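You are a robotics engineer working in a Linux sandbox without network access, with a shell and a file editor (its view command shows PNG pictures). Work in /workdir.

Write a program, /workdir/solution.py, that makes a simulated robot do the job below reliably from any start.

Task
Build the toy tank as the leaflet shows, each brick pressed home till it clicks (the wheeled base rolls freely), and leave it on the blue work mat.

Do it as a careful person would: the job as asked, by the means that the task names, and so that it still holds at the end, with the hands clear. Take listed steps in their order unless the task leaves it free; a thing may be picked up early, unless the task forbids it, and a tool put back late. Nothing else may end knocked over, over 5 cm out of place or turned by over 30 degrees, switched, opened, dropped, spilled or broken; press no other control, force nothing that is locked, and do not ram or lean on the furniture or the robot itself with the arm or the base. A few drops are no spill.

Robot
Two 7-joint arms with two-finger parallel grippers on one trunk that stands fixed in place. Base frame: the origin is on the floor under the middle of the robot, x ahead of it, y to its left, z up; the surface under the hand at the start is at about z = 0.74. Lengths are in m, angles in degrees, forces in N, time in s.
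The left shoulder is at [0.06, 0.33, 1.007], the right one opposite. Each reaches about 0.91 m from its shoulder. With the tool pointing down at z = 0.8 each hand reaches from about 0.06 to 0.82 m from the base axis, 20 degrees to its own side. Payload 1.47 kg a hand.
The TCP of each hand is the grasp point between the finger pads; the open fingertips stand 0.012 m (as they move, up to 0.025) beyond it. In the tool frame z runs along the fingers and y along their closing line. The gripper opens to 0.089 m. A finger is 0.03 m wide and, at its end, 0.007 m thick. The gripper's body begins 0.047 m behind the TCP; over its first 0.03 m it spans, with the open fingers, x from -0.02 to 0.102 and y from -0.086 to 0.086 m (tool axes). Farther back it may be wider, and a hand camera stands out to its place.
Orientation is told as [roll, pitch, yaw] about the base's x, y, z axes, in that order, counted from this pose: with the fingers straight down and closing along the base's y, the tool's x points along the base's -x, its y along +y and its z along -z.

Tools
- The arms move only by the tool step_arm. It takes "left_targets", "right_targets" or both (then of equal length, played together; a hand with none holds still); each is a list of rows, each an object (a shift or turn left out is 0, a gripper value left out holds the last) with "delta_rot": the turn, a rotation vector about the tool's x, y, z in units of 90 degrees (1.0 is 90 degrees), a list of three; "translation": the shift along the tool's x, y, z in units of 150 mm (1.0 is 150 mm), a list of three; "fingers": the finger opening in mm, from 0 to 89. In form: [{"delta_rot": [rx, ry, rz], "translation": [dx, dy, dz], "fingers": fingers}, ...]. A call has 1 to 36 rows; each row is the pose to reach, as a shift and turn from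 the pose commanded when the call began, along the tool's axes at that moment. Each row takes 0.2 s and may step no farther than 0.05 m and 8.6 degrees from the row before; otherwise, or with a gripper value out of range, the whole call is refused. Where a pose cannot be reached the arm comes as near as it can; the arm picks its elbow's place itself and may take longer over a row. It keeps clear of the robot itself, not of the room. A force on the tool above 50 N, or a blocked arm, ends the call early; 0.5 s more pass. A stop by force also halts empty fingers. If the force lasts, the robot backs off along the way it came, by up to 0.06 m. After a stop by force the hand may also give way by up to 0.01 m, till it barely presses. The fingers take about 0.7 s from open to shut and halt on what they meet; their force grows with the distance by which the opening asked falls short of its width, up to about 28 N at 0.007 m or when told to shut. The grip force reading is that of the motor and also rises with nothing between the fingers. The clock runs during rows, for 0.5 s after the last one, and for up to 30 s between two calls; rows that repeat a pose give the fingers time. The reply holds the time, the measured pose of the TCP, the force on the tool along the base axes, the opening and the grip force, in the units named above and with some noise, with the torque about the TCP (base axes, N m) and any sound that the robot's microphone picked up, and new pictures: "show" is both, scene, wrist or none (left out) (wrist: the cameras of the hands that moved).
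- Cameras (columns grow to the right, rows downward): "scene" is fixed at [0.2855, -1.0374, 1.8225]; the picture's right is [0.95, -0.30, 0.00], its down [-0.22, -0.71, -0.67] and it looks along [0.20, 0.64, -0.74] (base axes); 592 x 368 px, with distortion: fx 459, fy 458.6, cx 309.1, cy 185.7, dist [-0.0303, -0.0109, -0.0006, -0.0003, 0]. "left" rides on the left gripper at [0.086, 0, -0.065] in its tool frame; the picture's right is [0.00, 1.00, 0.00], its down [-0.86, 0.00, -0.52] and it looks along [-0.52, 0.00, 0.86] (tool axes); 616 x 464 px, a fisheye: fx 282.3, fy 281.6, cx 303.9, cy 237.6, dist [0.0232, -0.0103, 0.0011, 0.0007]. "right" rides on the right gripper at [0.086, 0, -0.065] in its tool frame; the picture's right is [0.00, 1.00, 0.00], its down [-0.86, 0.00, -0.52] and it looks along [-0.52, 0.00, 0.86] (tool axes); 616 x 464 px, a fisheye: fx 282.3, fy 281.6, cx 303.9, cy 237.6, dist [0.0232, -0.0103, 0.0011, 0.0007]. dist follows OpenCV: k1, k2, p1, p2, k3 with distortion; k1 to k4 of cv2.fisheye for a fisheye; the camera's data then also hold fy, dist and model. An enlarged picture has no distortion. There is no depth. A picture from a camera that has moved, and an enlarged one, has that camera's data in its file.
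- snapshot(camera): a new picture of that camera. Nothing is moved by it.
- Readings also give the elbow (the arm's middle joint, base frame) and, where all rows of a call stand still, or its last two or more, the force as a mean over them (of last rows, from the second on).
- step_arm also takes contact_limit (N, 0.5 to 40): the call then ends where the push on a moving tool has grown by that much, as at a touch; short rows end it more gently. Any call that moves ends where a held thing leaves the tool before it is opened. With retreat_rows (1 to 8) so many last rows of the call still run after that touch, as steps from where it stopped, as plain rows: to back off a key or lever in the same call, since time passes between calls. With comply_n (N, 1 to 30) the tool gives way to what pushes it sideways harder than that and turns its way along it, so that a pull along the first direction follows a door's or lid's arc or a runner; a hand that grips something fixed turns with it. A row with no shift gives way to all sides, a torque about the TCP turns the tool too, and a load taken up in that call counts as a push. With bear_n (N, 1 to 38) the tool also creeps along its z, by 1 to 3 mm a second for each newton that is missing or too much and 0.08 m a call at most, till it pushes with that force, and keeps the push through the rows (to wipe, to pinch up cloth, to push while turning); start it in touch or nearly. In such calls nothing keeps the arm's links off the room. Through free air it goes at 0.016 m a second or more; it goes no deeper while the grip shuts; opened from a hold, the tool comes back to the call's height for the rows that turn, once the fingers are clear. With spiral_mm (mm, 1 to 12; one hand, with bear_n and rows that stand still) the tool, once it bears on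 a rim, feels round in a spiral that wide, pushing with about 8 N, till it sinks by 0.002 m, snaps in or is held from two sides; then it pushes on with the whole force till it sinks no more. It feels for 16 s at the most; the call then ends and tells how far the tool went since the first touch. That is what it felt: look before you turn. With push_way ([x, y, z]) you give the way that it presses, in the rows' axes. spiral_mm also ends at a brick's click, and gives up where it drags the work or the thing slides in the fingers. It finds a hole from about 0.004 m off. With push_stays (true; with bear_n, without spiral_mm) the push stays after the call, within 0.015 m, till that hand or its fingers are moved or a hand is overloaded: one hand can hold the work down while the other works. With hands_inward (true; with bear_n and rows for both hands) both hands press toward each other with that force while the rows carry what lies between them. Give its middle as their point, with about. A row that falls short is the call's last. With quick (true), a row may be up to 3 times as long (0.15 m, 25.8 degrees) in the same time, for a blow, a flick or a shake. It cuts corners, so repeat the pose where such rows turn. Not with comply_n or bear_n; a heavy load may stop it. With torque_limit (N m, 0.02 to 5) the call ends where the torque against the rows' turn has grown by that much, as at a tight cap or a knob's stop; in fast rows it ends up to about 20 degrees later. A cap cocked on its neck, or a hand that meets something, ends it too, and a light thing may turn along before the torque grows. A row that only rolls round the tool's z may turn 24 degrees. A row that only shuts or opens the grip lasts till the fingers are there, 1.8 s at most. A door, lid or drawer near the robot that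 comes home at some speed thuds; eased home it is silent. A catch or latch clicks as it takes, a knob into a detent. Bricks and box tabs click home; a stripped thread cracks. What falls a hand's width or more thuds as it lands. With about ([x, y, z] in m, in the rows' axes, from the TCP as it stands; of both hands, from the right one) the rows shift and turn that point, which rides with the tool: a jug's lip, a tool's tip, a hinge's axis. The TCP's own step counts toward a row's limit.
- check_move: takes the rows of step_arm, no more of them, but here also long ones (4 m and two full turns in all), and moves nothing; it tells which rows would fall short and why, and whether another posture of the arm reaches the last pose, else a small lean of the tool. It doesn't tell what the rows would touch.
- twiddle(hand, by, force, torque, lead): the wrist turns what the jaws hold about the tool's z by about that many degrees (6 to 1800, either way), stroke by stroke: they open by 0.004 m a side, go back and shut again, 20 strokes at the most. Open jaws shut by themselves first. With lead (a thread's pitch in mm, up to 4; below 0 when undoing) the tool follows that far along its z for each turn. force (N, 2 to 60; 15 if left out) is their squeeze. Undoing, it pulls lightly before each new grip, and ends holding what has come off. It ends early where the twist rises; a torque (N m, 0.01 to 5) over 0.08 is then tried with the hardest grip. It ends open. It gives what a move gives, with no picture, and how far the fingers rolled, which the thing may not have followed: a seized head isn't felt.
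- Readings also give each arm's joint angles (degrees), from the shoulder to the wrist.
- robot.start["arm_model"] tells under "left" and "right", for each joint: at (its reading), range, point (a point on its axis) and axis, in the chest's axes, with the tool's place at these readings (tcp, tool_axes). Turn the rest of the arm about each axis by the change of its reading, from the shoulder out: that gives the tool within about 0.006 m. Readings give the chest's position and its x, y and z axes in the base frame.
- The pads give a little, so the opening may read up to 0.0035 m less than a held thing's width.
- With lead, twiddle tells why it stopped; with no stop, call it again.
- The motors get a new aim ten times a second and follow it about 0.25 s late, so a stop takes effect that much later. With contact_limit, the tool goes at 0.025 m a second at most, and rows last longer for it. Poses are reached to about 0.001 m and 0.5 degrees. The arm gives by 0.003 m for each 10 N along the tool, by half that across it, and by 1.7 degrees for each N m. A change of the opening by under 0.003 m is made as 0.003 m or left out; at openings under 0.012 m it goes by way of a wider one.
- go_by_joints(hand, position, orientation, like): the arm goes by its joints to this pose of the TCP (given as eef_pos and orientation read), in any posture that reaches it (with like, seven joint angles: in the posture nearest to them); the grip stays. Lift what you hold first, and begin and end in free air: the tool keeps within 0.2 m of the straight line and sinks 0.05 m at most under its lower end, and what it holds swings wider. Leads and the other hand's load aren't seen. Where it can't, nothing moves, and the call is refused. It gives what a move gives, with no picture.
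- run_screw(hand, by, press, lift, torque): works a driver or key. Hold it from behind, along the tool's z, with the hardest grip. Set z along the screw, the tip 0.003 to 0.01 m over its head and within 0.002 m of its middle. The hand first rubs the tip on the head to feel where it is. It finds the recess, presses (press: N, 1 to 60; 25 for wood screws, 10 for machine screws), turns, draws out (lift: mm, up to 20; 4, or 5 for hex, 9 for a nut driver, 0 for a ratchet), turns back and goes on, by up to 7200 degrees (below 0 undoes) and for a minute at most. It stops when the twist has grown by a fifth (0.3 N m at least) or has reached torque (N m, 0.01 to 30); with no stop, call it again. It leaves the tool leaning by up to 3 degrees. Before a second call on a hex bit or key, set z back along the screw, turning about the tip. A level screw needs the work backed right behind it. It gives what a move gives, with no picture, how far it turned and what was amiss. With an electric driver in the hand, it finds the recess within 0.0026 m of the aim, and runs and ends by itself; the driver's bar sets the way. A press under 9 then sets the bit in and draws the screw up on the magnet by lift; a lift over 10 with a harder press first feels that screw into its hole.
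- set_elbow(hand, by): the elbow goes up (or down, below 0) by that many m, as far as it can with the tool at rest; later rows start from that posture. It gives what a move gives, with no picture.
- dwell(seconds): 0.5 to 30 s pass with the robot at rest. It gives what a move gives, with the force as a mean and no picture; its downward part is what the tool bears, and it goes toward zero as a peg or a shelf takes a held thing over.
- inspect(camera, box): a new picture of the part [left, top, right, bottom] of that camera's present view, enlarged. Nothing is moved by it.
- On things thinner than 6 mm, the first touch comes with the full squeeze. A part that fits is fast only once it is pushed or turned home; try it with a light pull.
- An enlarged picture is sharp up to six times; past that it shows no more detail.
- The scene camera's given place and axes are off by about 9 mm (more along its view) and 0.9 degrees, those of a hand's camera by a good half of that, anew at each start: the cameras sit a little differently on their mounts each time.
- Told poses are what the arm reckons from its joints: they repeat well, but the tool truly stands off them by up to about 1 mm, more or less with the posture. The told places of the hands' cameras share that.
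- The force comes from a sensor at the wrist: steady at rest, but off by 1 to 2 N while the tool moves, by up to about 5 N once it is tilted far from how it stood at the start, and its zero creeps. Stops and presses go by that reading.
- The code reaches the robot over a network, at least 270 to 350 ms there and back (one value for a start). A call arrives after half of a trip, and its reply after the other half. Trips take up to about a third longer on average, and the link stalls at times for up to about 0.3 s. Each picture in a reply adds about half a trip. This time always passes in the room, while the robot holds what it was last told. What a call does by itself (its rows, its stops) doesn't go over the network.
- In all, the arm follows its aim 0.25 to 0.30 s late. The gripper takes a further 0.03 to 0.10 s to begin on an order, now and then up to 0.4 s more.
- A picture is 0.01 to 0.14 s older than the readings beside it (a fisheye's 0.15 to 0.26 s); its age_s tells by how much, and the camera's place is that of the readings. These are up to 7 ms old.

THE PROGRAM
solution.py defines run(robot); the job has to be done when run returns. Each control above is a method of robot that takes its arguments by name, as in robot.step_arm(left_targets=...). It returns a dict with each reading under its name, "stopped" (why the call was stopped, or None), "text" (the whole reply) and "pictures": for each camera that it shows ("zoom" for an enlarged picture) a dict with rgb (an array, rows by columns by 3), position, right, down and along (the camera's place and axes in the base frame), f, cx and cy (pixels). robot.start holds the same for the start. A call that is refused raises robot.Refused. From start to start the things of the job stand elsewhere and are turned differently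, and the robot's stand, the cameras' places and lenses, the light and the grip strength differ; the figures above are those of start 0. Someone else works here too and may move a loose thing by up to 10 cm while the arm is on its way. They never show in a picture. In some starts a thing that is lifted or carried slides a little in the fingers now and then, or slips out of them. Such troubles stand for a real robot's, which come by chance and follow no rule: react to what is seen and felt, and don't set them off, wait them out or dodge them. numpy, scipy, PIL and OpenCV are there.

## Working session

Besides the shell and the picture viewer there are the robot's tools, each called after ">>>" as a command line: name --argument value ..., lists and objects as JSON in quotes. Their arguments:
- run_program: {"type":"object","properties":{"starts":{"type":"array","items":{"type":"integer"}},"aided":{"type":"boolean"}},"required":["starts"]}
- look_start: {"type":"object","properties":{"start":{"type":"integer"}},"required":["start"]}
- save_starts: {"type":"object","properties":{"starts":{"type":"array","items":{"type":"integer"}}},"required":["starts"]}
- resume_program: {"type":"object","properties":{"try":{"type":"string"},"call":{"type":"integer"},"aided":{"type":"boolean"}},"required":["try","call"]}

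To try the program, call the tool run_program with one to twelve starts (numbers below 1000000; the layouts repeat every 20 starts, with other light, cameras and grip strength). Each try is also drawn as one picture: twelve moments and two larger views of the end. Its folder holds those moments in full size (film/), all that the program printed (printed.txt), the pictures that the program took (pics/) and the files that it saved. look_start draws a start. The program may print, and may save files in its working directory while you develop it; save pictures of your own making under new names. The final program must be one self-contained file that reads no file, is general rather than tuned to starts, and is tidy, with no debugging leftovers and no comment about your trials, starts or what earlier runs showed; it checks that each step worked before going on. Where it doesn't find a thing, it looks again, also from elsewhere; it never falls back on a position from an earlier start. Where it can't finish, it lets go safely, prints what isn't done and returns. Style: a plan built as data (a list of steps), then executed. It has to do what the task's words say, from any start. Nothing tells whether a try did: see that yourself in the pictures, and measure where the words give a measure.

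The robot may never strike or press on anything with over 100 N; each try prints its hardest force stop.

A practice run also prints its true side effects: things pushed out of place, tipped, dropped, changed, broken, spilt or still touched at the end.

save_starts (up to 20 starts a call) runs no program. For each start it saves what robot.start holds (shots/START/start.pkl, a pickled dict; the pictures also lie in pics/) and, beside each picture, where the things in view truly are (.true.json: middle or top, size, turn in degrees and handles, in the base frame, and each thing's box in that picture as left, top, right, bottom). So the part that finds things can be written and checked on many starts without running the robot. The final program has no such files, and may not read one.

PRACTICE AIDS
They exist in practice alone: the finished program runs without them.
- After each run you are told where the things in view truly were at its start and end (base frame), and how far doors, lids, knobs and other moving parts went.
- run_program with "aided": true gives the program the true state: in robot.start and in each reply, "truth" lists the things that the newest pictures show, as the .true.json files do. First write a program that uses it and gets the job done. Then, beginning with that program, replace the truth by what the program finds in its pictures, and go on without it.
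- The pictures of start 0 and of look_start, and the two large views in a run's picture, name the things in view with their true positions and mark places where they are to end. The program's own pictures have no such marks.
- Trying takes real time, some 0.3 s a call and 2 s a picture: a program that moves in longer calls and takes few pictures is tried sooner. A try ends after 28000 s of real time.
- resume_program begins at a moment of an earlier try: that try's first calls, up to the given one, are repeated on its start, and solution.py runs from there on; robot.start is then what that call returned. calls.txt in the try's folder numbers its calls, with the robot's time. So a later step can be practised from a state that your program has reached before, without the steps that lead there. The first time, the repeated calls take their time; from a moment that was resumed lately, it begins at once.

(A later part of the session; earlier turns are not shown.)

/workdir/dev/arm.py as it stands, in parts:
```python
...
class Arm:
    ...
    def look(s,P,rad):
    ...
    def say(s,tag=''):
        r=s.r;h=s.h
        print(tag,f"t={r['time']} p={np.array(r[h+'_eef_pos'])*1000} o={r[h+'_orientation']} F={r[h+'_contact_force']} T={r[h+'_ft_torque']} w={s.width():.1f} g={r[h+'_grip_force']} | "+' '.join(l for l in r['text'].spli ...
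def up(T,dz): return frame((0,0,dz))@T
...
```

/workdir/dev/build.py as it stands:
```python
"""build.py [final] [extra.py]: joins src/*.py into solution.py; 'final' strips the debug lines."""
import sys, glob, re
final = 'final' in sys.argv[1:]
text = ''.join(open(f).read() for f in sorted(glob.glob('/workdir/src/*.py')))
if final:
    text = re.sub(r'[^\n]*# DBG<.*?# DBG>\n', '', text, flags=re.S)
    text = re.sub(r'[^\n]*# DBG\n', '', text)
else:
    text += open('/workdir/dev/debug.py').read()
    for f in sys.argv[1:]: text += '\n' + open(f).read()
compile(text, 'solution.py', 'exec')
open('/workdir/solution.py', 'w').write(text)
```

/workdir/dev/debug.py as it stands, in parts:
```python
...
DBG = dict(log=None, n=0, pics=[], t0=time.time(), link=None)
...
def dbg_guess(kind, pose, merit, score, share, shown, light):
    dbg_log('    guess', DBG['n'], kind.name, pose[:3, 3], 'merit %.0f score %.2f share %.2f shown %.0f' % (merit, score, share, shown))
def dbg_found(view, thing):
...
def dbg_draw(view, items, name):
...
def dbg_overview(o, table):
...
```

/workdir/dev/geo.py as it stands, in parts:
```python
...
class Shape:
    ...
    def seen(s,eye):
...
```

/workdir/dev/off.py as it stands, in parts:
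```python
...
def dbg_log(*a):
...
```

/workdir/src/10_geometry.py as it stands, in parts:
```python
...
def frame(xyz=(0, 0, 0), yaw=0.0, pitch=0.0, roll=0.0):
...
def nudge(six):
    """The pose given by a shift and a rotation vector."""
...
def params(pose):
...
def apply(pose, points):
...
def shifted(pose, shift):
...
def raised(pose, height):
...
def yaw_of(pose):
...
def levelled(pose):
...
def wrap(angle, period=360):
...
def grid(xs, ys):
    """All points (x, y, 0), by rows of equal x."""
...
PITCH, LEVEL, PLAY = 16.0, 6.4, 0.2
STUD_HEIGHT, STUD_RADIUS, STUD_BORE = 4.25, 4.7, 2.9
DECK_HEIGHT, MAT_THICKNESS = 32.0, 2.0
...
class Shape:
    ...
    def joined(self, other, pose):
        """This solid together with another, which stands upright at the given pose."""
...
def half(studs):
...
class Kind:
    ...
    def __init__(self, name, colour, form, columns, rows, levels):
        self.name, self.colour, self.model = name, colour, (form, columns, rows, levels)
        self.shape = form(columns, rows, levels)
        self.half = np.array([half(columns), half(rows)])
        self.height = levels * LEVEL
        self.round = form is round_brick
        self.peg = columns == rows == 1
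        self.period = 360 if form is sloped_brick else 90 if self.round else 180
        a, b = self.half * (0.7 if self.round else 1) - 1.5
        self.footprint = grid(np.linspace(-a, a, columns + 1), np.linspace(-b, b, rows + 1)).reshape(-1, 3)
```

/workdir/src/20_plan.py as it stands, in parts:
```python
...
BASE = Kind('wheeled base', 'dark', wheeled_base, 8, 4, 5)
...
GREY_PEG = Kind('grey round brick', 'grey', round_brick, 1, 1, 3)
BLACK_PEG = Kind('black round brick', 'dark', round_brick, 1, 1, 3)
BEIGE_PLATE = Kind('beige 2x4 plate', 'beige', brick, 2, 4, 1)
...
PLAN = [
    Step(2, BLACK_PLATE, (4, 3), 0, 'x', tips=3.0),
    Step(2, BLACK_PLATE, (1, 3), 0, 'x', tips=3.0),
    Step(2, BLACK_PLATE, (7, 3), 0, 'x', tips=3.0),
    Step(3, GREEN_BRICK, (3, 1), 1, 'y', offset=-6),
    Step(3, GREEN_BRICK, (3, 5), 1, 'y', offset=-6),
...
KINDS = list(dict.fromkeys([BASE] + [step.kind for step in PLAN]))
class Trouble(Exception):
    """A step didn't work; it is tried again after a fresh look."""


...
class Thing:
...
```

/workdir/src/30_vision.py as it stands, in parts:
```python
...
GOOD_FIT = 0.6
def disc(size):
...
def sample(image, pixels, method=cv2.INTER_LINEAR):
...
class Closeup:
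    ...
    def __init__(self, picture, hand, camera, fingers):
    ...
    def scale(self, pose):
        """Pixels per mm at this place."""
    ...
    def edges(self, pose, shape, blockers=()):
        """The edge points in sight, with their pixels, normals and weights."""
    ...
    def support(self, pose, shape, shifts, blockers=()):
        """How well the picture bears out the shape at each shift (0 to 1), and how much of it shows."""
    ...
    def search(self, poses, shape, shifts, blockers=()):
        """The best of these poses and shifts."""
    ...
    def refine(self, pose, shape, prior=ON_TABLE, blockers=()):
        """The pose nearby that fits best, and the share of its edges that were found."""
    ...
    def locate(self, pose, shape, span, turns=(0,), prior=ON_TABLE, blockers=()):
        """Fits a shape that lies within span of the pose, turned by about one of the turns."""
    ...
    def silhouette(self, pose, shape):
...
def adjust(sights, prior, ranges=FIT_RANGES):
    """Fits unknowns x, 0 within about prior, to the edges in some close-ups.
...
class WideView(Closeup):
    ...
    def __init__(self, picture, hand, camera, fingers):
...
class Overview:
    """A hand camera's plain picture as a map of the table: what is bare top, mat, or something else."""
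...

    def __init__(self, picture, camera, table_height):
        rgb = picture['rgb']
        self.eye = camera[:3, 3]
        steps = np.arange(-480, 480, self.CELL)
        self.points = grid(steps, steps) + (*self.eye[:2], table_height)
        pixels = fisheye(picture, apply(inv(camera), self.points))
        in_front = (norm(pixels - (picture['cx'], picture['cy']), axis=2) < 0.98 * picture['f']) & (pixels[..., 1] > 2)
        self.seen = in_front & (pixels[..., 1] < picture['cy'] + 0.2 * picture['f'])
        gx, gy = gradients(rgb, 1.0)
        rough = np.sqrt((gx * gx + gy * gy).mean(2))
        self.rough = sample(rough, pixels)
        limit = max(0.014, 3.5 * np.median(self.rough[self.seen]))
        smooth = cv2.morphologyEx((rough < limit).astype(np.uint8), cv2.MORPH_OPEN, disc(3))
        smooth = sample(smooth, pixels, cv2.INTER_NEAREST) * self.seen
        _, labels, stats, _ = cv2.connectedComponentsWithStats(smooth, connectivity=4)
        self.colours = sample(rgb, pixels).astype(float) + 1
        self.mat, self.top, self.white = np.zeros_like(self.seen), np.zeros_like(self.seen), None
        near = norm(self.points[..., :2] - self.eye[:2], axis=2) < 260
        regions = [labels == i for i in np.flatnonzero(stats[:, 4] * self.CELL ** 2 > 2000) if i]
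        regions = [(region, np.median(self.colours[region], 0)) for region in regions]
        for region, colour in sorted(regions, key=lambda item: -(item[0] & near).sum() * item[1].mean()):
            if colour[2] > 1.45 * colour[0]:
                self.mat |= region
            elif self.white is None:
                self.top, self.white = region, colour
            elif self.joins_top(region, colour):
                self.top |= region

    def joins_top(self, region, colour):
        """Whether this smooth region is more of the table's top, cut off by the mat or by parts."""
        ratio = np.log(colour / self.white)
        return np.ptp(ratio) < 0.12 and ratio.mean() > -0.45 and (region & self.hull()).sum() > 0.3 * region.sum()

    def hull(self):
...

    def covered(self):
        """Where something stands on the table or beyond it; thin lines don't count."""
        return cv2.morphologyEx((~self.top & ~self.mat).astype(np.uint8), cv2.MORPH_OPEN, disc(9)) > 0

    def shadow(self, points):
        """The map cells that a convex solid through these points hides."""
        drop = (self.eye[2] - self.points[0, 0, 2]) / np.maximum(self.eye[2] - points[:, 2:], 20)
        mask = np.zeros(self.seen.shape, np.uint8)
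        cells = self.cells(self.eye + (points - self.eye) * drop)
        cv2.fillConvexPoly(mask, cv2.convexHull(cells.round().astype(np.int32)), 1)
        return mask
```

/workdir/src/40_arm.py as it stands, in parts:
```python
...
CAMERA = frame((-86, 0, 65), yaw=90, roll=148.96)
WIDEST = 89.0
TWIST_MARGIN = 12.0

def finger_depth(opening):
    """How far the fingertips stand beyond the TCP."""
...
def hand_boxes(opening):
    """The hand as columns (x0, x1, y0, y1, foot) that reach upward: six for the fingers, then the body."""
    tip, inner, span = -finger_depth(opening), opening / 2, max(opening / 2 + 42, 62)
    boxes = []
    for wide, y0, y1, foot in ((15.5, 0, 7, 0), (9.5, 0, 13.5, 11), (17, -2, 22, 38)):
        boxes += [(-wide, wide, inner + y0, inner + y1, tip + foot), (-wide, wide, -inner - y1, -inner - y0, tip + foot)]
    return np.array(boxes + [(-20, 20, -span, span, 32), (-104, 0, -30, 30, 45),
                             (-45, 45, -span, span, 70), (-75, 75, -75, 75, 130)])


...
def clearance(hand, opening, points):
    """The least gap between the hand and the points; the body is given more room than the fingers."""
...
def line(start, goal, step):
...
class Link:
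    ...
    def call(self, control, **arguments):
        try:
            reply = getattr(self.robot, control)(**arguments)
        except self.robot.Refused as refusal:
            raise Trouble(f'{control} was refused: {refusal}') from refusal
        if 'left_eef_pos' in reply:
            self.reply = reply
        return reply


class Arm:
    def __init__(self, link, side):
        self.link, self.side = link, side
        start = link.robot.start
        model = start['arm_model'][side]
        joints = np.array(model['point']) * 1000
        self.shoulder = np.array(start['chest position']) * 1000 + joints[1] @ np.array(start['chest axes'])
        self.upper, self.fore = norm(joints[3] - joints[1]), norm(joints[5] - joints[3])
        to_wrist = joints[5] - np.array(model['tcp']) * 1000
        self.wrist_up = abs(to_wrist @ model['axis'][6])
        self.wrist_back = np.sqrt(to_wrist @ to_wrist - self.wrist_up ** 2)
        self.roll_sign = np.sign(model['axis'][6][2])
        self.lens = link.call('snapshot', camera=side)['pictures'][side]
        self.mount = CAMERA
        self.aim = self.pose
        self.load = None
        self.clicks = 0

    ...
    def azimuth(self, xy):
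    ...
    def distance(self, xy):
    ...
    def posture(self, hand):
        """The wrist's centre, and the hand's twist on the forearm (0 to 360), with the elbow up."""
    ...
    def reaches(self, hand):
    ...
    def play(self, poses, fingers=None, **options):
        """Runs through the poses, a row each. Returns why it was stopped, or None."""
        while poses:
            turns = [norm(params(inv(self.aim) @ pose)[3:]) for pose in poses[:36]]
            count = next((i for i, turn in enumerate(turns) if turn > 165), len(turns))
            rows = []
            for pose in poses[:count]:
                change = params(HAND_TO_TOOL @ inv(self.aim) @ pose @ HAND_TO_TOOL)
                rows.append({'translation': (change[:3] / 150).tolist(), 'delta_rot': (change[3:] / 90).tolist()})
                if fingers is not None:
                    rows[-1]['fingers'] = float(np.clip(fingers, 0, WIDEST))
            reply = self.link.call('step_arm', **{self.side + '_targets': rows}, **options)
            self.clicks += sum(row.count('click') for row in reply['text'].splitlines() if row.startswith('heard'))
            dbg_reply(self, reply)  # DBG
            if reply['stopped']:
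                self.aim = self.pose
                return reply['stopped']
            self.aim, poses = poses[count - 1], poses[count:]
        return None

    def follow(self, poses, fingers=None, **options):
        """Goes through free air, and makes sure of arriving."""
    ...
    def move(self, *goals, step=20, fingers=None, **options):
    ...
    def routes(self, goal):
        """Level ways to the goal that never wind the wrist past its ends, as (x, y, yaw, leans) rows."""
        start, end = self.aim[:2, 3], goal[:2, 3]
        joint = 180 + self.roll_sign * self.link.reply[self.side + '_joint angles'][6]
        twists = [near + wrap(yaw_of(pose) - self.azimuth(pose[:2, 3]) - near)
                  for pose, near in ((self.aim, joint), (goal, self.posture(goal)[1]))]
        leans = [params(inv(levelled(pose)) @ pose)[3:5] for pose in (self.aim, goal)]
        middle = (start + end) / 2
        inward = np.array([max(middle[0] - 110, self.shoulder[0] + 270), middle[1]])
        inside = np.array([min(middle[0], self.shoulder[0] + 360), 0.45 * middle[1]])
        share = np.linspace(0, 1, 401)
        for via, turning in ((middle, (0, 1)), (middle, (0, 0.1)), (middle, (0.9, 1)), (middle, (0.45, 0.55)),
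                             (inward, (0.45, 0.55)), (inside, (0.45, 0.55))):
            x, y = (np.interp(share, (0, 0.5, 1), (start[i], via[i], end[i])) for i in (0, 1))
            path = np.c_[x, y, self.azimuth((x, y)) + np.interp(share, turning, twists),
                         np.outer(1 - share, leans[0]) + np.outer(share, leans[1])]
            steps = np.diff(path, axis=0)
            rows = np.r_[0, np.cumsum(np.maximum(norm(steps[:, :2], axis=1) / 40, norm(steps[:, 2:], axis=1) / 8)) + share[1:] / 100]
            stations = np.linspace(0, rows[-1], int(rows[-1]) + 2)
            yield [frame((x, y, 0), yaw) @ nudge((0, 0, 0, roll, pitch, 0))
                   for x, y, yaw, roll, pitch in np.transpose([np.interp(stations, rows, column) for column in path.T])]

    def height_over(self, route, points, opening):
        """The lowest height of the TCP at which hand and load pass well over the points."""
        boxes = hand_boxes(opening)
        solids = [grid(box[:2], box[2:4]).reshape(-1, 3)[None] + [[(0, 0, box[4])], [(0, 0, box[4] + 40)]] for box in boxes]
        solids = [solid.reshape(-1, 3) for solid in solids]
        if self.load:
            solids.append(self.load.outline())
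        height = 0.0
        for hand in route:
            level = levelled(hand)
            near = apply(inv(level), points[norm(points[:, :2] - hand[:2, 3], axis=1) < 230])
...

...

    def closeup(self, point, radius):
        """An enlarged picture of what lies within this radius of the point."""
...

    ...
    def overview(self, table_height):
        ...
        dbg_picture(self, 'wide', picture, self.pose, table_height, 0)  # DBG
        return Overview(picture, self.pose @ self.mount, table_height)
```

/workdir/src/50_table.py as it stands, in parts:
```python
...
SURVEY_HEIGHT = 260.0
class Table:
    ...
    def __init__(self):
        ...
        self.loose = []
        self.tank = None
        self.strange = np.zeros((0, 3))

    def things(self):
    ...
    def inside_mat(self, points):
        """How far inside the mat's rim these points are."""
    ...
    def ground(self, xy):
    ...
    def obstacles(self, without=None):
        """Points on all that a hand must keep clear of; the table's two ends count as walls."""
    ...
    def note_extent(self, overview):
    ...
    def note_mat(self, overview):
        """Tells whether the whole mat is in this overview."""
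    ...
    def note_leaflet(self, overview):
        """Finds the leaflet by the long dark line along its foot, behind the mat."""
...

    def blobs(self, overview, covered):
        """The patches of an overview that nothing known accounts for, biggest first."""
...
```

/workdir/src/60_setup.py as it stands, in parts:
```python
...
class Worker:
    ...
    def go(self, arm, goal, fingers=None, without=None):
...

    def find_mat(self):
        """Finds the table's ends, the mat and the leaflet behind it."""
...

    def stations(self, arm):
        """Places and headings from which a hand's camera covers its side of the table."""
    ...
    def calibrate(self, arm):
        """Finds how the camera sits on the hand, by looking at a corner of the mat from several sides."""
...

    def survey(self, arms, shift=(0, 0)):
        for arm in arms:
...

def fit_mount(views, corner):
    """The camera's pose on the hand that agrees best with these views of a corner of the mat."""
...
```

```bash
cd /workdir
cat > src/35_identify.py <<'E'


# ------------------------------------------------------------------------------------ recognition

TABLE_ALBEDO = (0.68, 0.58, 0.38)
COLOURS = {             # the least and most red share, green share, and lightness of the darkest spots
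    'green': ((0, 0.5, 0), (0.28, 1, 1)),
    'lime': ((0.28, 0.43, 0.005), (0.52, 0.7, 1)),
    'yellow': ((0.53, 0, 0.006), (1, 0.43, 1)),
    'brown': ((0.48, 0, 0), (0.75, 0.33, 0.02)),
    'beige': ((0.455, 0.28, 0.015), (0.63, 0.42, 1)),
    'grey': ((0, 0, 0.007), (0.52, 0.43, 1)),
    'black': ((0, 0, 0), (0.52, 0.43, 0.007)),
    'dark': ((0, 0, 0), (0.49, 0.43, 0.06)),
}


def colours_of(view, pose, shape, white, blockers=()):
    """The colours that a part may have, judged by its darker half, which has no glare."""
    mask = view.silhouette(pose, shape)
    eye = view.camera[:3, 3]
    mask[view.silhouette(view.hand, view.fingers) > 0] = 0
    for place, blocker in blockers:
        if norm(place[:2, 3] - eye[:2]) < norm(pose[:2, 3] - eye[:2]):
            mask[view.silhouette(place, blocker) > 0] = 0
    pixels = view.smooth[cv2.erode(mask, disc(2 * int(view.scale(pose)) + 1)) > 0]
    if len(pixels) < 30:
        return []
    light = (pixels / white) ** 2.2 * TABLE_ALBEDO
    level = light.mean(1)
    darker = light[level <= np.median(level)].mean(0) + 0.002
    traits = np.r_[darker[:2] / darker.sum(), np.percentile(level, 3)]
    dbg_log('      colour', traits.round(3).tolist())  # DBG
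    return [name for name, (least, most) in COLOURS.items() if (least <= traits).all() and (traits < most).all()]


def guesses_for(view, overview, blob, ground, blockers):
    """The likeliest pose of each form of part within a blob of the overview, the best first."""
    centres = overview.points[blob]
    middle = np.r_[centres[:, :2].mean(0), ground(centres.mean(0))]
    shifts = (centres - middle) * (1, 1, 0)
    headings = view.headings(middle, norm(shifts, axis=1).max() + 8)
    room = cv2.dilate(overview.covered.astype(np.uint8), disc(5))
    guesses = []
    for kind in sorted({kind.model: kind for kind in KINDS}.values(), key=lambda kind: -len(kind.shape.points)):
        if guesses and len(kind.shape.points) < 2 * max(guess[0] for guess in guesses):
            break
        turns = np.add.outer(headings, range(0, kind.period, 90)).ravel()
        found = []
        for turn in range(0, kind.period, 15 if kind.peg else 10) if kind.round else turns:
            pose = frame(middle, turn)
            cells = overview.cells(apply(pose, kind.footprint) + shifts[:, None])
            fitting = shifts[sample(room, cells, cv2.INTER_NEAREST).all(1)]
            if len(fitting):
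                scores, shown = view.support(pose, kind.shape, fitting, blockers)
                found.append(((scores.max() - 0.2) * shown, kind, shifted(pose, fitting[scores.argmax()])))
        guesses += sorted(found, key=lambda guess: -guess[0])[:1]
    return [guess[1:] for guess in sorted(guesses, key=lambda guess: -guess[0])]


def identify(view, overview, blob, ground, blockers):
    """The part that explains most of a blob of the overview, or None."""
    best, merit = None, 0
    for form, pose in guesses_for(view, overview, blob, ground, blockers)[:5]:
        pose[2, 3] = ground(pose[:2, 3])
        pose, share = view.refine(pose, form.shape, (9, 9, 0.8, 0.7, 0.7, 5), blockers)
        shown = view.edges(pose, form.shape, blockers)[3].sum()
        dbg_log('    guess', DBG['n'], form.name, pose[:3, 3], 'share %.2f shown %.0f' % (share, shown))  # DBG
        if share > GOOD_FIT and (share - 0.45) * shown > merit:
            colours = colours_of(view, pose, form.shape, overview.white, blockers)
            for kind in KINDS:
                if kind.model == form.model and kind.colour in colours:
                    best, merit = Thing(kind, pose), (share - 0.45) * shown
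    return best
E
python - <<'E'
import re
def sub(p,a,b,cnt=1):
    s=open(p).read(); assert a in s,(p,a); open(p,'w').write(s.replace(a,b) if cnt==0 else s.replace(a,b,cnt))
def between(p,a,b,new):
    s=open(p).read(); i=s.index(a); j=s.index(b,i) if b else len(s); open(p,'w').write(s[:i]+new+s[j:])
sub('src/10_geometry.py',"self.period = 360 if form is sloped_brick else 90 if self.round else 180","self.period = 360 if form is sloped_brick else 15 if self.peg else 90 if self.round else 180")
sub('src/20_plan.py',"'black round brick', 'dark'","'black round brick', 'black'")
# overview
between('src/30_vision.py','    def covered(self):','    def shadow','')
sub('src/30_vision.py','''                self.top |= region

''','''                self.top |= region
        self.covered = cv2.morphologyEx((~self.top & ~self.mat).astype(np.uint8), cv2.MORPH_OPEN, disc(9)) > 0
        self.seen &= norm(self.points[..., :2] - self.eye[:2], axis=2) < reach
        self.inside = cv2.distanceTransform(self.seen.astype(np.uint8), cv2.DIST_L2, 5) * self.CELL

''')
sub('src/30_vision.py','''    def shadow(self''','''    def shows_whole(self, points, margin=16):
        return self.inside[self.shadow(points) > 0].min(initial=np.inf if self.shadow(points).any() else 0) > margin

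    def solid(self, blob):
        """Whether a patch has sharper edges than a shadow."""
        return np.percentile(self.rough[cv2.erode(blob.astype(np.uint8), disc(5)) > 0], 70) > 0.03

    def shadow(self''')
sub('src/30_vision.py','def __init__(self, picture, camera, table_height):','def __init__(self, picture, camera, table_height, reach=np.inf):')
E
grep -n "shows_whole" -A3 src/30_vision.py
```

```text
241:    def shows_whole(self, points, margin=16):
242-        return self.inside[self.shadow(points) > 0].min(initial=np.inf if self.shadow(points).any() else 0) > margin
243-
244-    def solid(self, blob):
```

```bash
cd /workdir && cat > dev/ed.py <<'E'
def sub(p,a,b,cnt=1):
    p='/workdir/src/'+p; s=open(p).read(); assert a in s,(p,a); open(p,'w').write(s.replace(a,b) if cnt==0 else s.replace(a,b,cnt))
def between(p,a,b,new):
    p='/workdir/src/'+p; s=open(p).read(); i=s.index(a); j=s.index(b,i) if b else len(s); open(p,'w').write(s[:i]+new+s[j:])
E
python - <<'E'
import sys; sys.path.insert(0,'dev')
from ed import *
sub('30_vision.py','table_height, reach=np.inf):','table_height):')
between('30_vision.py',"        self.seen &= norm(","    def joins_top",'''        well_seen = self.seen & (norm(self.points[..., :2] - self.eye[:2], axis=2) < 370)
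        self.inside = cv2.distanceTransform(well_seen.astype(np.uint8), cv2.DIST_L2, 5) * self.CELL

''')
between('30_vision.py',"    def shows_whole","    def solid",'''    def shows_whole(self, thing):
        inside = self.inside[self.shadow(thing.outline()) > 0]
        return inside.size > 0 and inside.min() > 14

''')
between('50_table.py',"    def blobs",None,'''    def neighbours(self, xy, without=None):
        """The things that may hide a part at this place, as blockers."""
        return [(thing.pose, thing.shape) for thing in self.things() if thing is not without and norm(thing.xy - xy) < 170]

    def blobs(self, overview):
        """The patches of an overview that nothing known accounts for, biggest first."""
        known = np.zeros(overview.seen.shape, np.uint8)
        for points in [thing.outline() for thing in self.things()] + [self.leaflet]:
            known |= overview.shadow(points)
        rest = overview.covered & (overview.inside > 0) & (cv2.dilate(overview.hull().astype(np.uint8), disc(7)) > 0)
        rest = cv2.morphologyEx((rest & (cv2.dilate(known, disc(7)) == 0)).astype(np.uint8), cv2.MORPH_OPEN, disc(9))
        _, labels, stats, _ = cv2.connectedComponentsWithStats(rest)
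        return [labels == i for i in np.argsort(-stats[:, 4]) if i and stats[i, 4] * overview.CELL ** 2 > 170]

    def forget_doubtful(self, overview):
        """Forgets parts where the table shows bare, and those that something unknown lies right against."""
        bare = (overview.top | overview.mat).astype(np.uint8)
        self.loose = [thing for thing in self.loose if sample(
            bare, overview.cells(apply(thing.pose, thing.kind.footprint))[None], cv2.INTER_NEAREST).mean() < 0.45]
        for blob in filter(overview.solid, self.blobs(overview)):
            near = cv2.dilate(blob.astype(np.uint8), disc(11))
            self.loose = [thing for thing in self.loose
                          if not ((overview.shadow(thing.outline()) & near).any() and overview.shows_whole(thing))]
        if len(self.strange):
            self.strange = self.strange[sample(overview.inside, overview.cells(self.strange)[None])[0] < 5]

    def look_over(self, arm):
        """Takes stock of what the hand's camera shows from here."""
        overview = arm.overview(self.height)
        if overview.white is None:
            return
        self.note_extent(overview)
        self.forget_doubtful(overview)
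        for blob in self.blobs(overview):
            if overview.inside[blob].max() > 35:
                middle, radius = cv2.minEnclosingCircle(overview.points[blob][:, :2].astype(np.float32))
                self.explain(arm.closeup((*middle, self.height), min(radius + 12, 130)), overview, blob)
        for blob in filter(overview.solid, self.blobs(overview)):
            self.strange = np.vstack([self.strange, overview.points[blob][::7] + (0, 0, DECK_HEIGHT)])
        dbg_overview(overview, self)  # DBG

    def explain(self, view, overview, blob):
        """Notes the parts that make up a blob, one after the other."""
        patches = [blob]
        while patches:
            xy = overview.points[patches[0]][:, :2].mean(0)
            thing = identify(view, overview, patches[0], self.ground, self.neighbours(xy))
            dbg_found(view, thing)  # DBG
            if thing and overview.shows_whole(thing) and all(norm(thing.xy - other.xy) > 10 for other in self.things()):
                self.loose.append(thing)
                patches = [patch for patch in self.blobs(overview) if (patch & np.any(patches, 0)).any()]
            else:
                patches.pop(0)
''')
sub('50_table.py',"""        self.tank = None
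""","""        self.tank = None
        self.site = None
""")
# arm
between('40_arm.py',"    def height_over","    def closeup",'''    def height_over(self, hand, points, solids):
        """The lowest height of the TCP at which these solids of the hand pass well over the points."""
        level = levelled(hand)
        near = apply(inv(level), points[norm(points[:, :2] - hand[:2, 3], axis=1) < 230])
        height = 0.0
        for solid in solids:
            solid = apply(inv(level) @ hand, solid)
            low, high = solid.min(0), solid.max(0)
            under = ((near[:, :2] > low[:2] - 12) & (near[:, :2] < high[:2] + 12)).all(1)
            height = max(height, near[under, 2].max(initial=0) + 10 - low[2])
        return height

    def travel(self, goal, points, fingers=None):
        """Goes to the goal, no higher on the way than the points make it."""
        solids = [np.stack(np.meshgrid(box[:2], box[2:4], (box[4], box[4] + 40)), -1).reshape(-1, 3)
                  for box in hand_boxes(max(self.opening, fingers or 0))] + ([self.load.outline()] if self.load else [])
        start, ends = self.aim, (self.aim[2, 3], goal[2, 3])
        best = None
        for route in self.routes(goal):
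            needed = np.array([ends[0]] + [self.height_over(hand, points, solids) for hand in route[1:-1]] + [ends[1]])
            apart = np.abs(np.subtract.outer(range(len(route)), range(len(route))))
            heights = np.maximum((needed - 13 * np.maximum(apart - 2, 0)).max(1), min(ends))
            route = [raised(hand, height) for hand, height in zip(route, heights)]
            if heights.max() < min(ends) + 400 and max(map(self.stretch, route)) < self.upper + self.fore - 4:
                cost = heights.max() + 0.3 * len(route)
                if best is None or cost < best[0]:
                    best = cost, route
                if heights.max() < max(ends) + 15:
                    break
        if best is None:
            raise Trouble(f'no free way for the {self.side} hand')
        route = best[1]
        rise = line(start, route[0], 25) + route[:1] if route[0][2, 3] > ends[0] + 1 else []
        fall = route[-1:] + line(route[-1], goal, 25) if route[-1][2, 3] > ends[1] + 1 else []
        self.follow(rise + route[2::2] + fall, fingers)

    def swing(self, shift, point, turn=0.0):
        """Shifts a point of the hand sideways by the wrist alone, whose steps are finer than the arm's."""
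        wrist = frame(self.posture(self.aim)[0])
        lean = np.degrees(np.r_[shift[1], -shift[0]] / (wrist[2, 3] - apply(self.aim, point)[2]))
        self.push(wrist @ nudge((0, 0, 0, *np.clip(lean, -0.4, 0.4), 0)) @ inv(wrist) @ self.aim @ frame(yaw=turn))

    def push(self, goal):
        """One small step, perhaps against something."""
        stopped = self.play([goal] * 2)
        if stopped:
            raise Trouble(f'the {self.side} hand was stopped: {stopped}')

    def settle(self, goal, point):
        """Puts a point of the hand exactly over its goal."""
        self.aim = self.pose
        for _ in range(4):
            miss = apply(goal, point) - apply(self.pose, point)
            turn = wrap(yaw_of(goal) - yaw_of(self.pose))
            dbg_log('    settle', miss, turn)  # DBG
            if np.abs(miss[:2]).max() < 0.23 and abs(turn) < 0.12:
                break
            self.swing(miss, point, turn)

    def touch(self, *stages):
        """Goes down by (depth, mm a row) stages until the hand meets something. Tells whether it did."""
        start, poses = self.aim, [self.aim]
        for depth, step in stages:
            poses += line(poses[-1], raised(start, -depth), step)
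        met = self.play(poses[1:] + poses[-1:], contact_limit=4)
        if met and 'force on the tool changed' not in met:
            raise Trouble(f'the {self.side} hand was stopped: {met}')
        self.aim = raised(start, self.aim[2, 3] - start[2, 3])
        return bool(met)

''')
sub('40_arm.py','''/ 40, norm(steps[:, 2:], axis=1) / 8)) + share[1:] / 100]
            stations = np.linspace(0, rows[-1], int(rows[-1]) + 2)''','''/ 40, norm(steps[:, 2:], axis=1) / 8)) + share[1:] / 100]
            stations = np.linspace(0, rows[-1], 2 * int(rows[-1]) + 3)''')
sub('40_arm.py','''"""Level ways to the goal that never wind the wrist past its ends, as (x, y, yaw, leans) rows."""''','''"""Ways to the goal that never wind the wrist past its ends, as poses at height 0, two to a row."""''')
sub('40_arm.py','''        return Overview(picture, self.pose @ self.mount, table_height)''','''        overview = Overview(picture, self.pose @ self.mount, table_height)
        if overview.white is not None:
            self.white = overview.white
        return overview''')
sub('40_arm.py','''        self.mount = CAMERA
''','''        self.mount = CAMERA
        self.white = None
''')
sub('40_arm.py','''            if reply['stopped']:
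''','''            if reply['stopped']:
''')
between('60_setup.py',"    def find_mat","    def stations",'''    def get_bearings(self):
        """Finds the table, the mat and the leaflet, and how the cameras sit on the hands."""
        for arm in (self.left, self.right):
            self.link.call('set_elbow', hand=arm.side, by=0.1)
            overview = arm.overview(self.table.height)
            self.table.note_extent(overview)
            self.table.note_mat(overview)
        self.feel_table(self.find_mat())
        self.calibrate(self.right)
        self.find_mat()
        self.calibrate(self.left)

    def find_mat(self):
        table = self.table
        for dx, dy in ((0, 0), (0, 0), (-40, 40), (30, -40), (-70, -80), (60, 80)):
            x, y = (500, 0) if table.mat is None else table.mat[:2, 3]
            self.hover(self.right, (x - 70 + dx, y + dy), 0, SURVEY_HEIGHT + 60, -12)
            overview = self.right.overview(table.height)
            table.note_extent(overview)
            if table.note_mat(overview) and table.note_leaflet(overview):
                dbg_overview(overview, table)  # DBG
                return overview
        raise Trouble('the mat and the leaflet were not found')

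    def feel_table(self, overview):
        """Learns the table's height by touching a bare spot of the mat."""
        arm = self.right
        room = cv2.distanceTransform(overview.mat.astype(np.uint8), cv2.DIST_L2, 5)
        merit = np.minimum(room, 40) - 0.05 * arm.distance(overview.points)
        x, y, _ = overview.points[np.unravel_index(merit.argmax(), merit.shape)]
        self.go(arm, frame((x, y, self.table.height + 70), arm.azimuth((x, y)) - 90), 20)
        arm.touch((70, 4))
        arm.move(raised(arm.aim, 5))
        if not arm.touch((9, 1.2)):
            raise Trouble('the mat was not felt')
        self.table.height = arm.pose[2, 3] - finger_depth(arm.opening) - MAT_THICKNESS
        arm.move(raised(arm.aim, 50))
        dbg_log('table', self.table.height, self.table.low, self.table.high)  # DBG

''')
between('60_setup.py',"    def survey","def fit_mount",'''    def survey(self, shift=(0, 0)):
        """Takes stock of the whole table."""
        for arm in (self.left, self.right):
            for xy, yaw in self.stations(arm):
                self.hover(arm, np.add(xy, shift), yaw)
                self.table.look_over(arm)

    def look_at(self, xy, height=SURVEY_HEIGHT, turn=0):
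        """Takes stock of one place, with the nearer hand."""
        arm = self.left if xy[1] > self.table.mat[1, 3] + 170 and xy[1] > 0 else self.right
        self.hover(arm, xy, (90 if arm is self.left else -90) + turn, height)
        self.table.look_over(arm)

    def look_at_strange(self):
        """Looks from nearby at what could not be made out."""
        visited = []
        for _ in range(5):
            fresh = [xy for xy in self.table.strange[:, :2] if all(norm(xy - other) > 70 for other in visited)]
            if fresh:
                visited.append(np.mean([xy for xy in fresh if norm(xy - fresh[0]) < 70], 0))
                self.look_at(visited[-1], 190)

    def find(self, kind):
        """The loose part of this kind that is nearest to the right arm; if none is known, it is looked for."""
        for shift in (None, (-40, 60), (40, -50), (0, 110), ()):
            found = [thing for thing in self.table.loose if thing.kind is kind]
            if found:
                return min(found, key=lambda thing: self.right.distance(thing.xy))
            if shift:
                self.table.loose = []
                self.survey(shift)
            self.look_at_strange()
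        raise Trouble(f'no {kind.name} was found')


''')
E
cat > src/70_handling.py <<'E'


# --------------------------------------------------------------------------------------- handling

LOOK_HEIGHT, CARRY_HEIGHT = 55.0, 30.0
BASE_GRIP_OFFSET, BASE_GRIP_HEIGHT = 24.0, 27.0


@dataclass(frozen=True)
class Grip:
    kind: Kind
    across: str
    offset: float
    tips: float
    turn: int = 0
    pitch: int = 0

    @property
    def width(self):
        return 2 * self.kind.half[int(self.across == 'y')]

    @property
    def hand(self):
        """The hand's pose in the part's frame."""
        x, y, yaw = (self.offset, 0, 0) if self.across == 'y' else (0, self.offset, 90)
        corner = FINGER_HALF_WIDTH * abs(np.sin(np.radians(self.pitch)))
        return frame((x, y, self.tips + corner), yaw + self.turn, self.pitch) @ frame((0, 0, finger_depth(self.width)))


def any_grips(kind):
    """All the grips by which a part can be moved about."""
    if kind is BASE:
        ways = [('y', side * BASE_GRIP_OFFSET, BASE_GRIP_HEIGHT) for side in (-1, 1)]
    else:
        ways = []
        for across, width, length in (('x', *kind.half), ('y', *kind.half[::-1])):
            if width < 35 and (across == 'y' or kind.period < 360):
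                offsets = (0, length - 16, 16 - length) if length > 20 else (0, 7, -7)
                ways += [(across, offset, 1.2 if kind.height == LEVEL else 5.0) for offset in offsets]
    return [Grip(kind, *way, turn, pitch) for way in ways for turn in (0, 180)[:1 + (kind.period == 360)]
            for pitch in (0, 12, -12, 24, -24, 36) if kind is not BASE or not pitch]


@dataclass
class Grasp:
    grip: Grip
    pose: np.ndarray        # the part's pose; of a symmetric part, the one that the grip is meant for
    opening: float
    merit: float


def best_grasp(arm, thing, grips, points):
    """The way to take a thing that leaves the fingers most room, or None."""
    points = points[norm(points[:, :2] - thing.xy, axis=1) < 330]
    best = None
    for grip in sorted(grips, key=lambda grip: abs(grip.pitch)):
        if best and abs(grip.pitch) > abs(best.grip.pitch):
            break
        for turn in range(0, 360, thing.kind.period):
            pose = thing.pose @ frame(yaw=turn)
            hand = pose @ grip.hand
            if arm.reaches(hand) and arm.reaches(raised(hand, LOOK_HEIGHT)):
                for slack in (16, 12, 8):
                    gap = clearance(raised(hand, -min(grip.tips, 6)), grip.width + slack, points)
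                    merit = min(gap, slack / 2) - abs(arm.posture(hand)[1] - 180) / 150 - abs(grip.offset) / 20
                    if gap > 2 and (best is None or merit > best.merit):
                        best = Grasp(grip, pose, grip.width + slack, merit)
                    if gap > slack / 2:
                        break
    return best


class Mover(Worker):
    """Takes loose parts up and sets them down."""

    def grasp_for(self, arm, thing, grips):
        return best_grasp(arm, thing, grips, self.table.obstacles(thing))

    def look_closely(self, arm, thing, grasp):
        """Makes sure of a part's kind and place from just above it."""
        kind, table = thing.kind, self.table
        view = arm.closeup(raised(thing.pose, kind.height / 2)[:3, 3], norm(kind.half) + 22)
        blockers = table.neighbours(thing.xy, thing)
        pose, share = view.locate(grasp.pose, kind.shape, 5, (-3, 0, 3), blockers=blockers)
        dbg_log('  close look', kind.name, params(inv(grasp.pose) @ pose), share)  # DBG
        dbg_draw(view, [(pose, kind.shape)], 'pick')  # DBG
        if share < GOOD_FIT or kind.colour not in colours_of(view, pose, kind.shape, arm.white, blockers):
            table.loose.remove(thing)
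            raise Trouble(f'the {kind.name} is not where it was', thing.xy)
        grasp.pose = frame((*pose[:2, 3], table.ground(pose[:2, 3])), yaw_of(grasp.pose if kind.peg else pose))
        thing.pose = grasp.pose

    def pick(self, arm, thing, grasp):
        grip, table = grasp.grip, self.table
        self.go(arm, raised(grasp.pose @ grip.hand, LOOK_HEIGHT), grasp.opening)
        self.look_closely(arm, thing, grasp)
        hand = grasp.pose @ grip.hand
        arm.move(raised(hand, LOOK_HEIGHT), raised(hand, thing.kind.height - grip.tips + 12))
        drop = arm.aim[2, 3] - hand[2, 3]
        table.loose.remove(thing)
        place = grasp.pose
        if thing.kind is BASE:
            blocked = arm.touch((drop, 2)) and arm.pose[2, 3] > hand[2, 3] + 1.5
        else:
            spare = grip.tips + (finger_depth(grip.width) - finger_depth(arm.opening)) * hand[2, 2]
            met = arm.touch((drop + spare - 3, 4), (drop + spare + 4, 1.2))
            error = arm.pose[2, 3] + spare - hand[2, 3]
            dbg_log('  table touch', met, error, arm.force)  # DBG
            blocked = not met or abs(error) > 3.2
            place, hand = raised(place, error), raised(hand, error)
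        if blocked:
            raise Trouble(f'the fingers did not get down beside the {thing.kind.name}', thing.xy)
        arm.move(hand)
        arm.grip(0)
        dbg_log('  gripped', arm.opening, grip.width, arm.link.reply[arm.side + '_grip_force'], params(inv(hand) @ arm.pose))  # DBG
        if not -4.5 < arm.opening - grip.width < 2:
            arm.grip(grasp.opening)
            raise Trouble(f'the {thing.kind.name} was not gripped', thing.xy)
        held = inv(grip.hand)
        held[[0, 2], 3] = (inv(arm.pose) @ place)[[0, 2], 3]
        arm.load = Thing(thing.kind, held)
        arm.move(raised(hand, CARRY_HEIGHT))

    def put_down(self, arm, pose):
        """Sets the held part down at this pose. Returns it as it stands."""
        load, width = arm.load, arm.opening
        hand = pose @ inv(load.pose)
        self.go(arm, raised(hand, CARRY_HEIGHT))
        if not arm.touch((CARRY_HEIGHT - 4, 4), (CARRY_HEIGHT + 5, 1.2)) or arm.pose[2, 3] > hand[2, 3] + 4:
            raise Trouble(f'the {load.kind.name} did not come down on the table', pose[:2, 3])
        stands = arm.pose @ load.pose
        arm.aim = arm.pose
        arm.load = None
        arm.grip(width + 12)
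        arm.move(raised(hand, LOOK_HEIGHT))
        return Thing(load.kind, frame((*stands[:2, 3], pose[2, 3]), yaw_of(stands)), load.shape)

    def free_spot(self, arm, load, then):
        """A pose for the part in this hand, out of the way, where the right hand can take it by one of these grips."""
        table, right, kind = self.table, self.right, load.kind
        points = np.vstack([table.obstacles(), table.site.outline()])
        spots = grid(np.arange(table.low[0] + 45, table.mat[0, 3] + 200, 15),
                     np.arange(table.low[1] + 130, table.high[1] - 130, 15)).reshape(-1, 3)[:, :2]
        radius = norm(kind.half)
        room = cKDTree(points[:, :2]).query(spots)[0] - radius
        reach = np.maximum(arm.distance(spots), right.distance(spots))
        fine = (room > 15) & (np.abs(table.inside_mat(spots)) > radius + 6) & (reach < 690)
        fine &= (np.minimum(arm.distance(spots), right.distance(spots)) > 230) & (spots[:, 0] > table.low[0] + radius + 30)
        cost = (0.3 * norm(spots - table.site.xy, axis=1) + 0.3 * norm(spots - arm.aim[:2, 3], axis=1)
                - 5 * np.minimum(room, 50) + 2 * np.maximum(reach - 600, 0))
        now = yaw_of(arm.aim @ load.pose)
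        for xy in spots[fine][np.argsort(cost[fine])][:150]:
            for turn in sorted(range(-180, 180, 30), key=abs):
                pose = frame((*xy, table.ground(xy)), now + turn)
                hand = pose @ inv(load.pose)
                if (arm.reaches(hand) and arm.reaches(raised(hand, LOOK_HEIGHT)) and abs(arm.posture(hand)[1] - 180) < 150
                        and clearance(hand, arm.opening + 12, points) > 10):
                    grasp = best_grasp(right, Thing(kind, pose), then, points)
                    if grasp and grasp.merit > 4:
                        return pose
        raise Trouble(f'there is no free place for the {kind.name}')

    def shift(self, thing, then):
        """Takes a part to where the right hand can get one of these grips on it; or clears the way to it."""
        grips = any_grips(thing.kind)
        arms = sorted((self.left, self.right), key=lambda arm: arm.distance(thing.xy))
        for arm in arms:
            grasp = self.grasp_for(arm, thing, grips)
            if grasp:
                dbg_log('shift', arm.side, thing.kind.name, thing.xy, grasp.grip.across, grasp.grip.offset, grasp.grip.pitch)  # DBG
                self.pick(arm, thing, grasp)
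                self.table.loose.append(self.put_down(arm, self.free_spot(arm, arm.load, then)))
                return
        others = [other for other in self.table.loose if other is not thing and norm(other.xy - thing.xy) < 130]
        for other in sorted(others, key=lambda other: norm(other.xy - thing.xy)):
            if any(self.grasp_for(arm, other, any_grips(other.kind)) for arm in arms):
                return self.shift(other, any_grips(other.kind))
        self.table.loose.remove(thing)
        raise Trouble(f'the {thing.kind.name} cannot be gripped where it lies', thing.xy)

    def fetch(self, grips):
        """Gets a part into the right hand by one of these grips."""
        kind = grips[0].kind
        for _ in range(5):
            thing = self.find(kind)
            grasp = self.grasp_for(self.right, thing, grips)
            if grasp:
                dbg_log('fetch', kind.name, thing.xy, grasp.grip.turn, grasp.opening, grasp.merit)  # DBG
                self.pick(self.right, thing, grasp)
                return
            self.shift(thing, grips)
        raise Trouble(f'the {kind.name} could not be fetched')
E
cat > src/80_build.py <<'E'


# --------------------------------------------------------------------------------------- building

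SIGHT_HEIGHT = 26.0
SCAN_START, SCAN_STEP = 1.2, 0.42
FEEL_FORCE = 3.0
DRIFT = 0.3             # how far the hand strays outward for each mm that it is driven into the work
TRIES = 6


def finished_shape():
    shape = BASE.shape
    for step in PLAN:
        shape = shape.joined(step.kind.shape, step.slot)
    return shape


class Builder(Mover):
    """Sets the base on the mat and presses the parts onto it."""

    def take_stock(self):
        self.survey()
        self.look_at_strange()

    def choose_site(self):
        """A place on the mat where the tank's wheels roll across the right arm's reach."""
        table, arm, shape = self.table, self.right, finished_shape()
        parts = [cKDTree(thing.outline()[:, :2]) for thing in table.loose if thing.kind is not BASE]
        body = grid(np.linspace(-72, 72, 10), np.linspace(-48, 48, 7)).reshape(-1, 3)
        best = None
        for x, y, _ in grid(np.arange(-60, 31, 10), np.arange(-60, 61, 10)).reshape(-1, 3) + table.mat[:3, 3]:
            for side in (-90, 90):
                pose = frame((x, y, table.height + MAT_THICKNESS), arm.azimuth((x, y)) + side)
                points = apply(pose, body)
                hands = [pose @ frame((along, 0, 55), yaw) for along in (-56, 56) for yaw in (0, -side + 180, 180)]
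                if table.inside_mat(points).min() > 6 and min(clearance(hand, WIDEST, table.leaflet) for hand in hands) > 12:
                    gaps = np.array([part.query(points[:, :2])[0].min() for part in parts])
                    cost = (100 * (gaps < 15).sum() + 20 * (gaps < 60).sum() + 0.2 * abs(arm.distance((x, y)) - 450)
                            - min(table.inside_mat(points).min(), 30))
                    if best is None or cost < best[0]:
                        best = cost, pose
        if best is None:
            raise Trouble('there is no room on the mat')
        table.site = Thing(BASE, best[1], shape)
        dbg_log('site', table.site.xy - table.mat[:2, 3], yaw_of(best[1]), self.right.distance(table.site.xy), best[0])  # DBG

    def in_the_way(self):
        """The loose parts that lie on the site, or that the tank would shut in."""
        table = self.table
        outline = table.site.outline()
        site = cKDTree(outline[:, :2])
        found = []
        for thing in table.loose:
            gap = site.query(thing.outline()[:, :2])[0].min()
            if thing.kind is not BASE and (gap < 15 or gap < 110 and not any(
                    best_grasp(arm, thing, any_grips(thing.kind), outline) for arm in (self.right, self.left))):
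                found.append(thing)
        return found

    def grips_for(self, step):
        """The step's grips with which the right hand reaches the part's place on the tank."""
        tank = self.table.tank or self.table.site
        grips = [Grip(step.kind, step.across, step.offset, step.tips, turn) for turn in (0, 180)]
        return [grip for grip in grips if abs(self.right.posture(tank.pose @ step.slot @ grip.hand)[1] - 180) < 140]

    def set_base(self):
        table, arm = self.table, self.right
        self.choose_site()
        for _ in range(8):
            for thing in self.in_the_way()[:1]:
                self.shift(thing, self.grips_for(next(step for step in PLAN if step.kind is thing.kind)))
        self.fetch(any_grips(BASE))
        poses = [table.site.pose, table.site.pose @ frame(yaw=180)]
        pose = min(poses, key=lambda pose: abs(arm.posture(pose @ inv(arm.load.pose))[1] - arm.posture(arm.aim)[1]))
        table.tank = self.put_down(arm, pose)
        table.tank.pose = table.tank.pose @ inv(pose) @ table.site.pose

    def sight(self, step):
        """Finds the tank, and the part in the hand, in one picture."""
        arm, tank = self.right, self.table.tank
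        load, hand = arm.load, arm.pose
        middle = (tank.pose @ step.slot)[:3, 3] * 0.6 + apply(tank.pose, (0, 0, DECK_HEIGHT)) * 0.4
        view = arm.closeup(middle + (0, 0, 10), 80)
        self.find_load(view)
        self.find_tank(view, [(hand @ load.pose, load.shape)])
        dbg_draw(view, [(hand @ load.pose, load.shape), (tank.pose, tank.shape)], 'sight')  # DBG

    def find_load(self, view):
        load, tank = self.right.load, self.table.tank
        blockers = [(tank.pose, tank.shape)]
        pivot = frame(load.pose[:3, 3])
        turns = [view.hand @ pivot @ frame(pitch=pitch) @ inv(pivot) @ load.pose for pitch in (0, -3, 3, -6, 6)]
        shifts = grid(np.arange(-7, 7.1, 0.7), (-0.7, 0, 0.7)).reshape(-1, 3) @ view.hand[:3, :3].T
        start = inv(view.hand) @ view.search(turns[:1] if load.kind.round else turns, load.shape, shifts, blockers)
        pivot = frame(start[:3, 3])
        prior = 3, 1, 0.25, 0.3, 1.5, 3 if load.kind.round and not load.kind.peg else 0.02 if load.kind.peg else 0.5
        x, share = adjust([(view, load.shape, blockers, lambda x: (view.camera, view.hand @ pivot @ nudge(x) @ inv(pivot) @ start))], prior)
        pose = pivot @ nudge(x) @ inv(pivot) @ start
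        dbg_log('  load', pose[:3, 3] - load.pose[:3, 3], params(pose @ inv(load.pose))[3:], share)  # DBG
        if share < GOOD_FIT:
            raise Trouble(f'the {load.kind.name} sits askew in the fingers')
        load.pose = pose

    def find_tank(self, view, blockers=()):
        tank = self.table.tank
        blockers = [*blockers, *self.table.neighbours(tank.xy, tank)]
        shifts = grid(np.arange(-24, 24.1, 1), np.arange(-5, 5.1, 1)).reshape(-1, 3) @ tank.pose[:3, :3].T
        pose = view.search([tank.pose @ frame(yaw=turn) for turn in (0, -1.5, 1.5)], tank.shape, shifts, blockers)
        pose, share = view.refine(pose, tank.shape, (9, 9, 0.25, 0.02, 0.02, 3), blockers)
        dbg_log('  tank', params(inv(tank.pose) @ pose), share)  # DBG
        if share < GOOD_FIT:
            raise Trouble('the tank is not where it was', tank.xy)
        tank.pose = levelled(pose)

    def hand_at(self, step, shift):
        """The hand's pose that holds the part at this shift from its place on the tank."""
        return self.table.tank.pose @ step.slot @ frame(shift) @ inv(self.right.load.pose)

    def miss(self, step):
        """Where the held part is, from its place on the tank."""
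        return params(inv(self.table.tank.pose @ step.slot) @ self.right.pose @ self.right.load.pose)

    def feel_in(self, step, along):
        """Rests the part on the studs and slides it across the tank until it drops onto them."""
        arm, tank = self.right, self.table.tank
        point = arm.load.pose[:3, 3]
        way = -step.side[1] or np.sign(tank.pose[:2, 1] @ (tank.xy - arm.shoulder[:2]))
        start = np.array([along, -way * SCAN_START, 0])
        aside = start + (*np.multiply(step.side, 1.5), 0)
        arm.move(self.hand_at(step, aside + (0, 0, self.miss(step)[2])))
        if arm.touch((self.miss(step)[2] - step.rests - 3, 3)):
            dbg_log('  early touch', self.miss(step))  # DBG
            return None
        hover = self.hand_at(step, start + (0, 0, step.rests + 1.2))
        arm.move(hover)
        arm.settle(hover, point)
        zero = arm.force
        top = None
        for _ in range(16):
            force = arm.force - zero
            dbg_log('    feel', self.miss(step), force)  # DBG
            if top is not None and self.miss(step)[2] < top - 0.6:
                return zero
            if force[2] < FEEL_FORCE:
                arm.push(raised(arm.aim, -np.clip((FEEL_FORCE + 0.7 - force[2]) / 2, 0.6, 1.6)))
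                continue
            top = top or self.miss(step)[2]
            if way * self.miss(step)[1] > SCAN_START or norm(force[:2]) > 5:
                break
            arm.swing(way * SCAN_STEP * tank.pose[:2, 1], point)
        if top:
            arm.load.pose = raised(arm.load.pose, STUD_HEIGHT - top)
        return None

    def press(self, zero, lowest, limit=42):
        """Pushes straight down, a little at a time. Tells whether it clicked."""
        arm = self.right
        inward = arm.shoulder[:2] - arm.aim[:2, 3]
        clicks = arm.clicks
        for _ in range(18):
            force = arm.force - zero
            dbg_log('    press', arm.pose[2, 3] - lowest, force, arm.clicks - clicks)  # DBG
            if arm.clicks > clicks or force[2] > limit or arm.pose[2, 3] < lowest:
                break
            depth = 2.0
            aside = DRIFT * depth * inward / norm(inward) + np.clip(force[:2] / 8, -0.8, 0.8)
            arm.push(shifted(arm.aim, (*aside, -depth)))
        return arm.clicks > clicks

    def add(self, step):
        """Fetches a part and presses it home."""
        arm, table = self.right, self.table
        dbg_log('STEP', PLAN.index(step), step.kind.name, len(open('log.txt').readlines()), 'call', DBG.get('calls'))  # DBG
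        self.fetch(self.grips_for(step))
        above = (*np.multiply(step.side, 3), SIGHT_HEIGHT)
        self.go(arm, self.hand_at(step, above))
        for along in (0, 0, 0.35, -0.35, 0, 0.7, -0.7):
            self.sight(step)
            zero = self.feel_in(step, along)
            if zero is not None:
                break
            arm.move(raised(arm.aim, 10))
        else:
            raise Trouble(f'the {step.kind.name} did not find its studs')
        clicked = self.press(zero, arm.pose[2, 3] - 6)
        dbg_log('  pressed', clicked, self.miss(step))  # DBG
        width = arm.opening
        arm.aim = raised(arm.pose, 0.3)
        arm.push(arm.aim)
        dbg_log('  unloaded', self.miss(step), arm.force - zero)  # DBG
        arm.load = None
        arm.grip(width + 9)
        arm.move(raised(arm.aim, 36))
        shape = table.tank.shape.joined(step.kind.shape, step.slot)
        view = arm.closeup((table.tank.pose @ step.slot)[:3, 3], 80)
        self.find_tank(view, [(table.tank.pose @ step.slot, step.kind.shape)])
        pose, share = view.locate(table.tank.pose @ step.slot, step.kind.shape, 2, prior=(0.05, 0.05, 3, 1, 1, 0.1), blockers=[(table.tank.pose, table.tank.shape)])
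        dbg_log('  check', params(inv(table.tank.pose @ step.slot) @ pose), share)  # DBG
        table.tank.shape = shape
        dbg_draw(view, [(table.tank.pose, shape)], 'check')  # DBG
        if not clicked:
            raise Trouble('no click')
E
python - <<'E'
import sys; sys.path.insert(0,'dev')
from ed import *
sub('20_plan.py','''    """A step didn't work; it is tried again after a fresh look."""
''','''    """A step didn't work; it is tried again after a fresh look at the place, if one is given."""

    def __init__(self, what, place=None):
        super().__init__(what)
        self.place = place
''')
sub('40_arm.py','WIDEST = 89.0\n','WIDEST, FINGER_HALF_WIDTH = 89.0, 15.5\n')
sub('40_arm.py','((15.5, 0, 7, 0)','((FINGER_HALF_WIDTH, 0, 7, 0)')
sub('40_arm.py',"""        if 'left_eef_pos' in reply:""","""        DBG['calls'] = DBG.get('calls', 0) + 1  # DBG
        if 'left_eef_pos' in reply:""")
E
cat > dev/t_first.py <<'E'
def checkpoint(w):
    st=dict(table=w.table, arms={a.side:(a.mount,a.white,a.aim,a.load,a in w.out) for a in (w.left,w.right)}, calls=DBG['calls'])
    dbg_log('checkpoint', DBG['calls'])
def run(robot):
    w = Builder(robot)
    try:
        w.get_bearings(); w.take_stock()
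        pickle.dump(dict(loose=[(t.kind.name,t.pose) for t in w.table.loose]), open('things.pkl','wb'))
        w.set_base()
        for step in PLAN: w.add(step)
    except Trouble as t:
        print('TROUBLE', t); dbg_log('TROUBLE', t)
    print(time.time()-DBG['t0'])
E
python dev/build.py dev/t_first.py; cat runs/020_start0/calls.txt | head -8
```

```text
1 0.2 s snapshot
2 0.6 s snapshot
3 2.2 s set_elbow
4 2.7 s snapshot
5 4.1 s set_elbow
6 4.4 s snapshot
7 10.3 s step_arm
8 12.9 s step_arm
```

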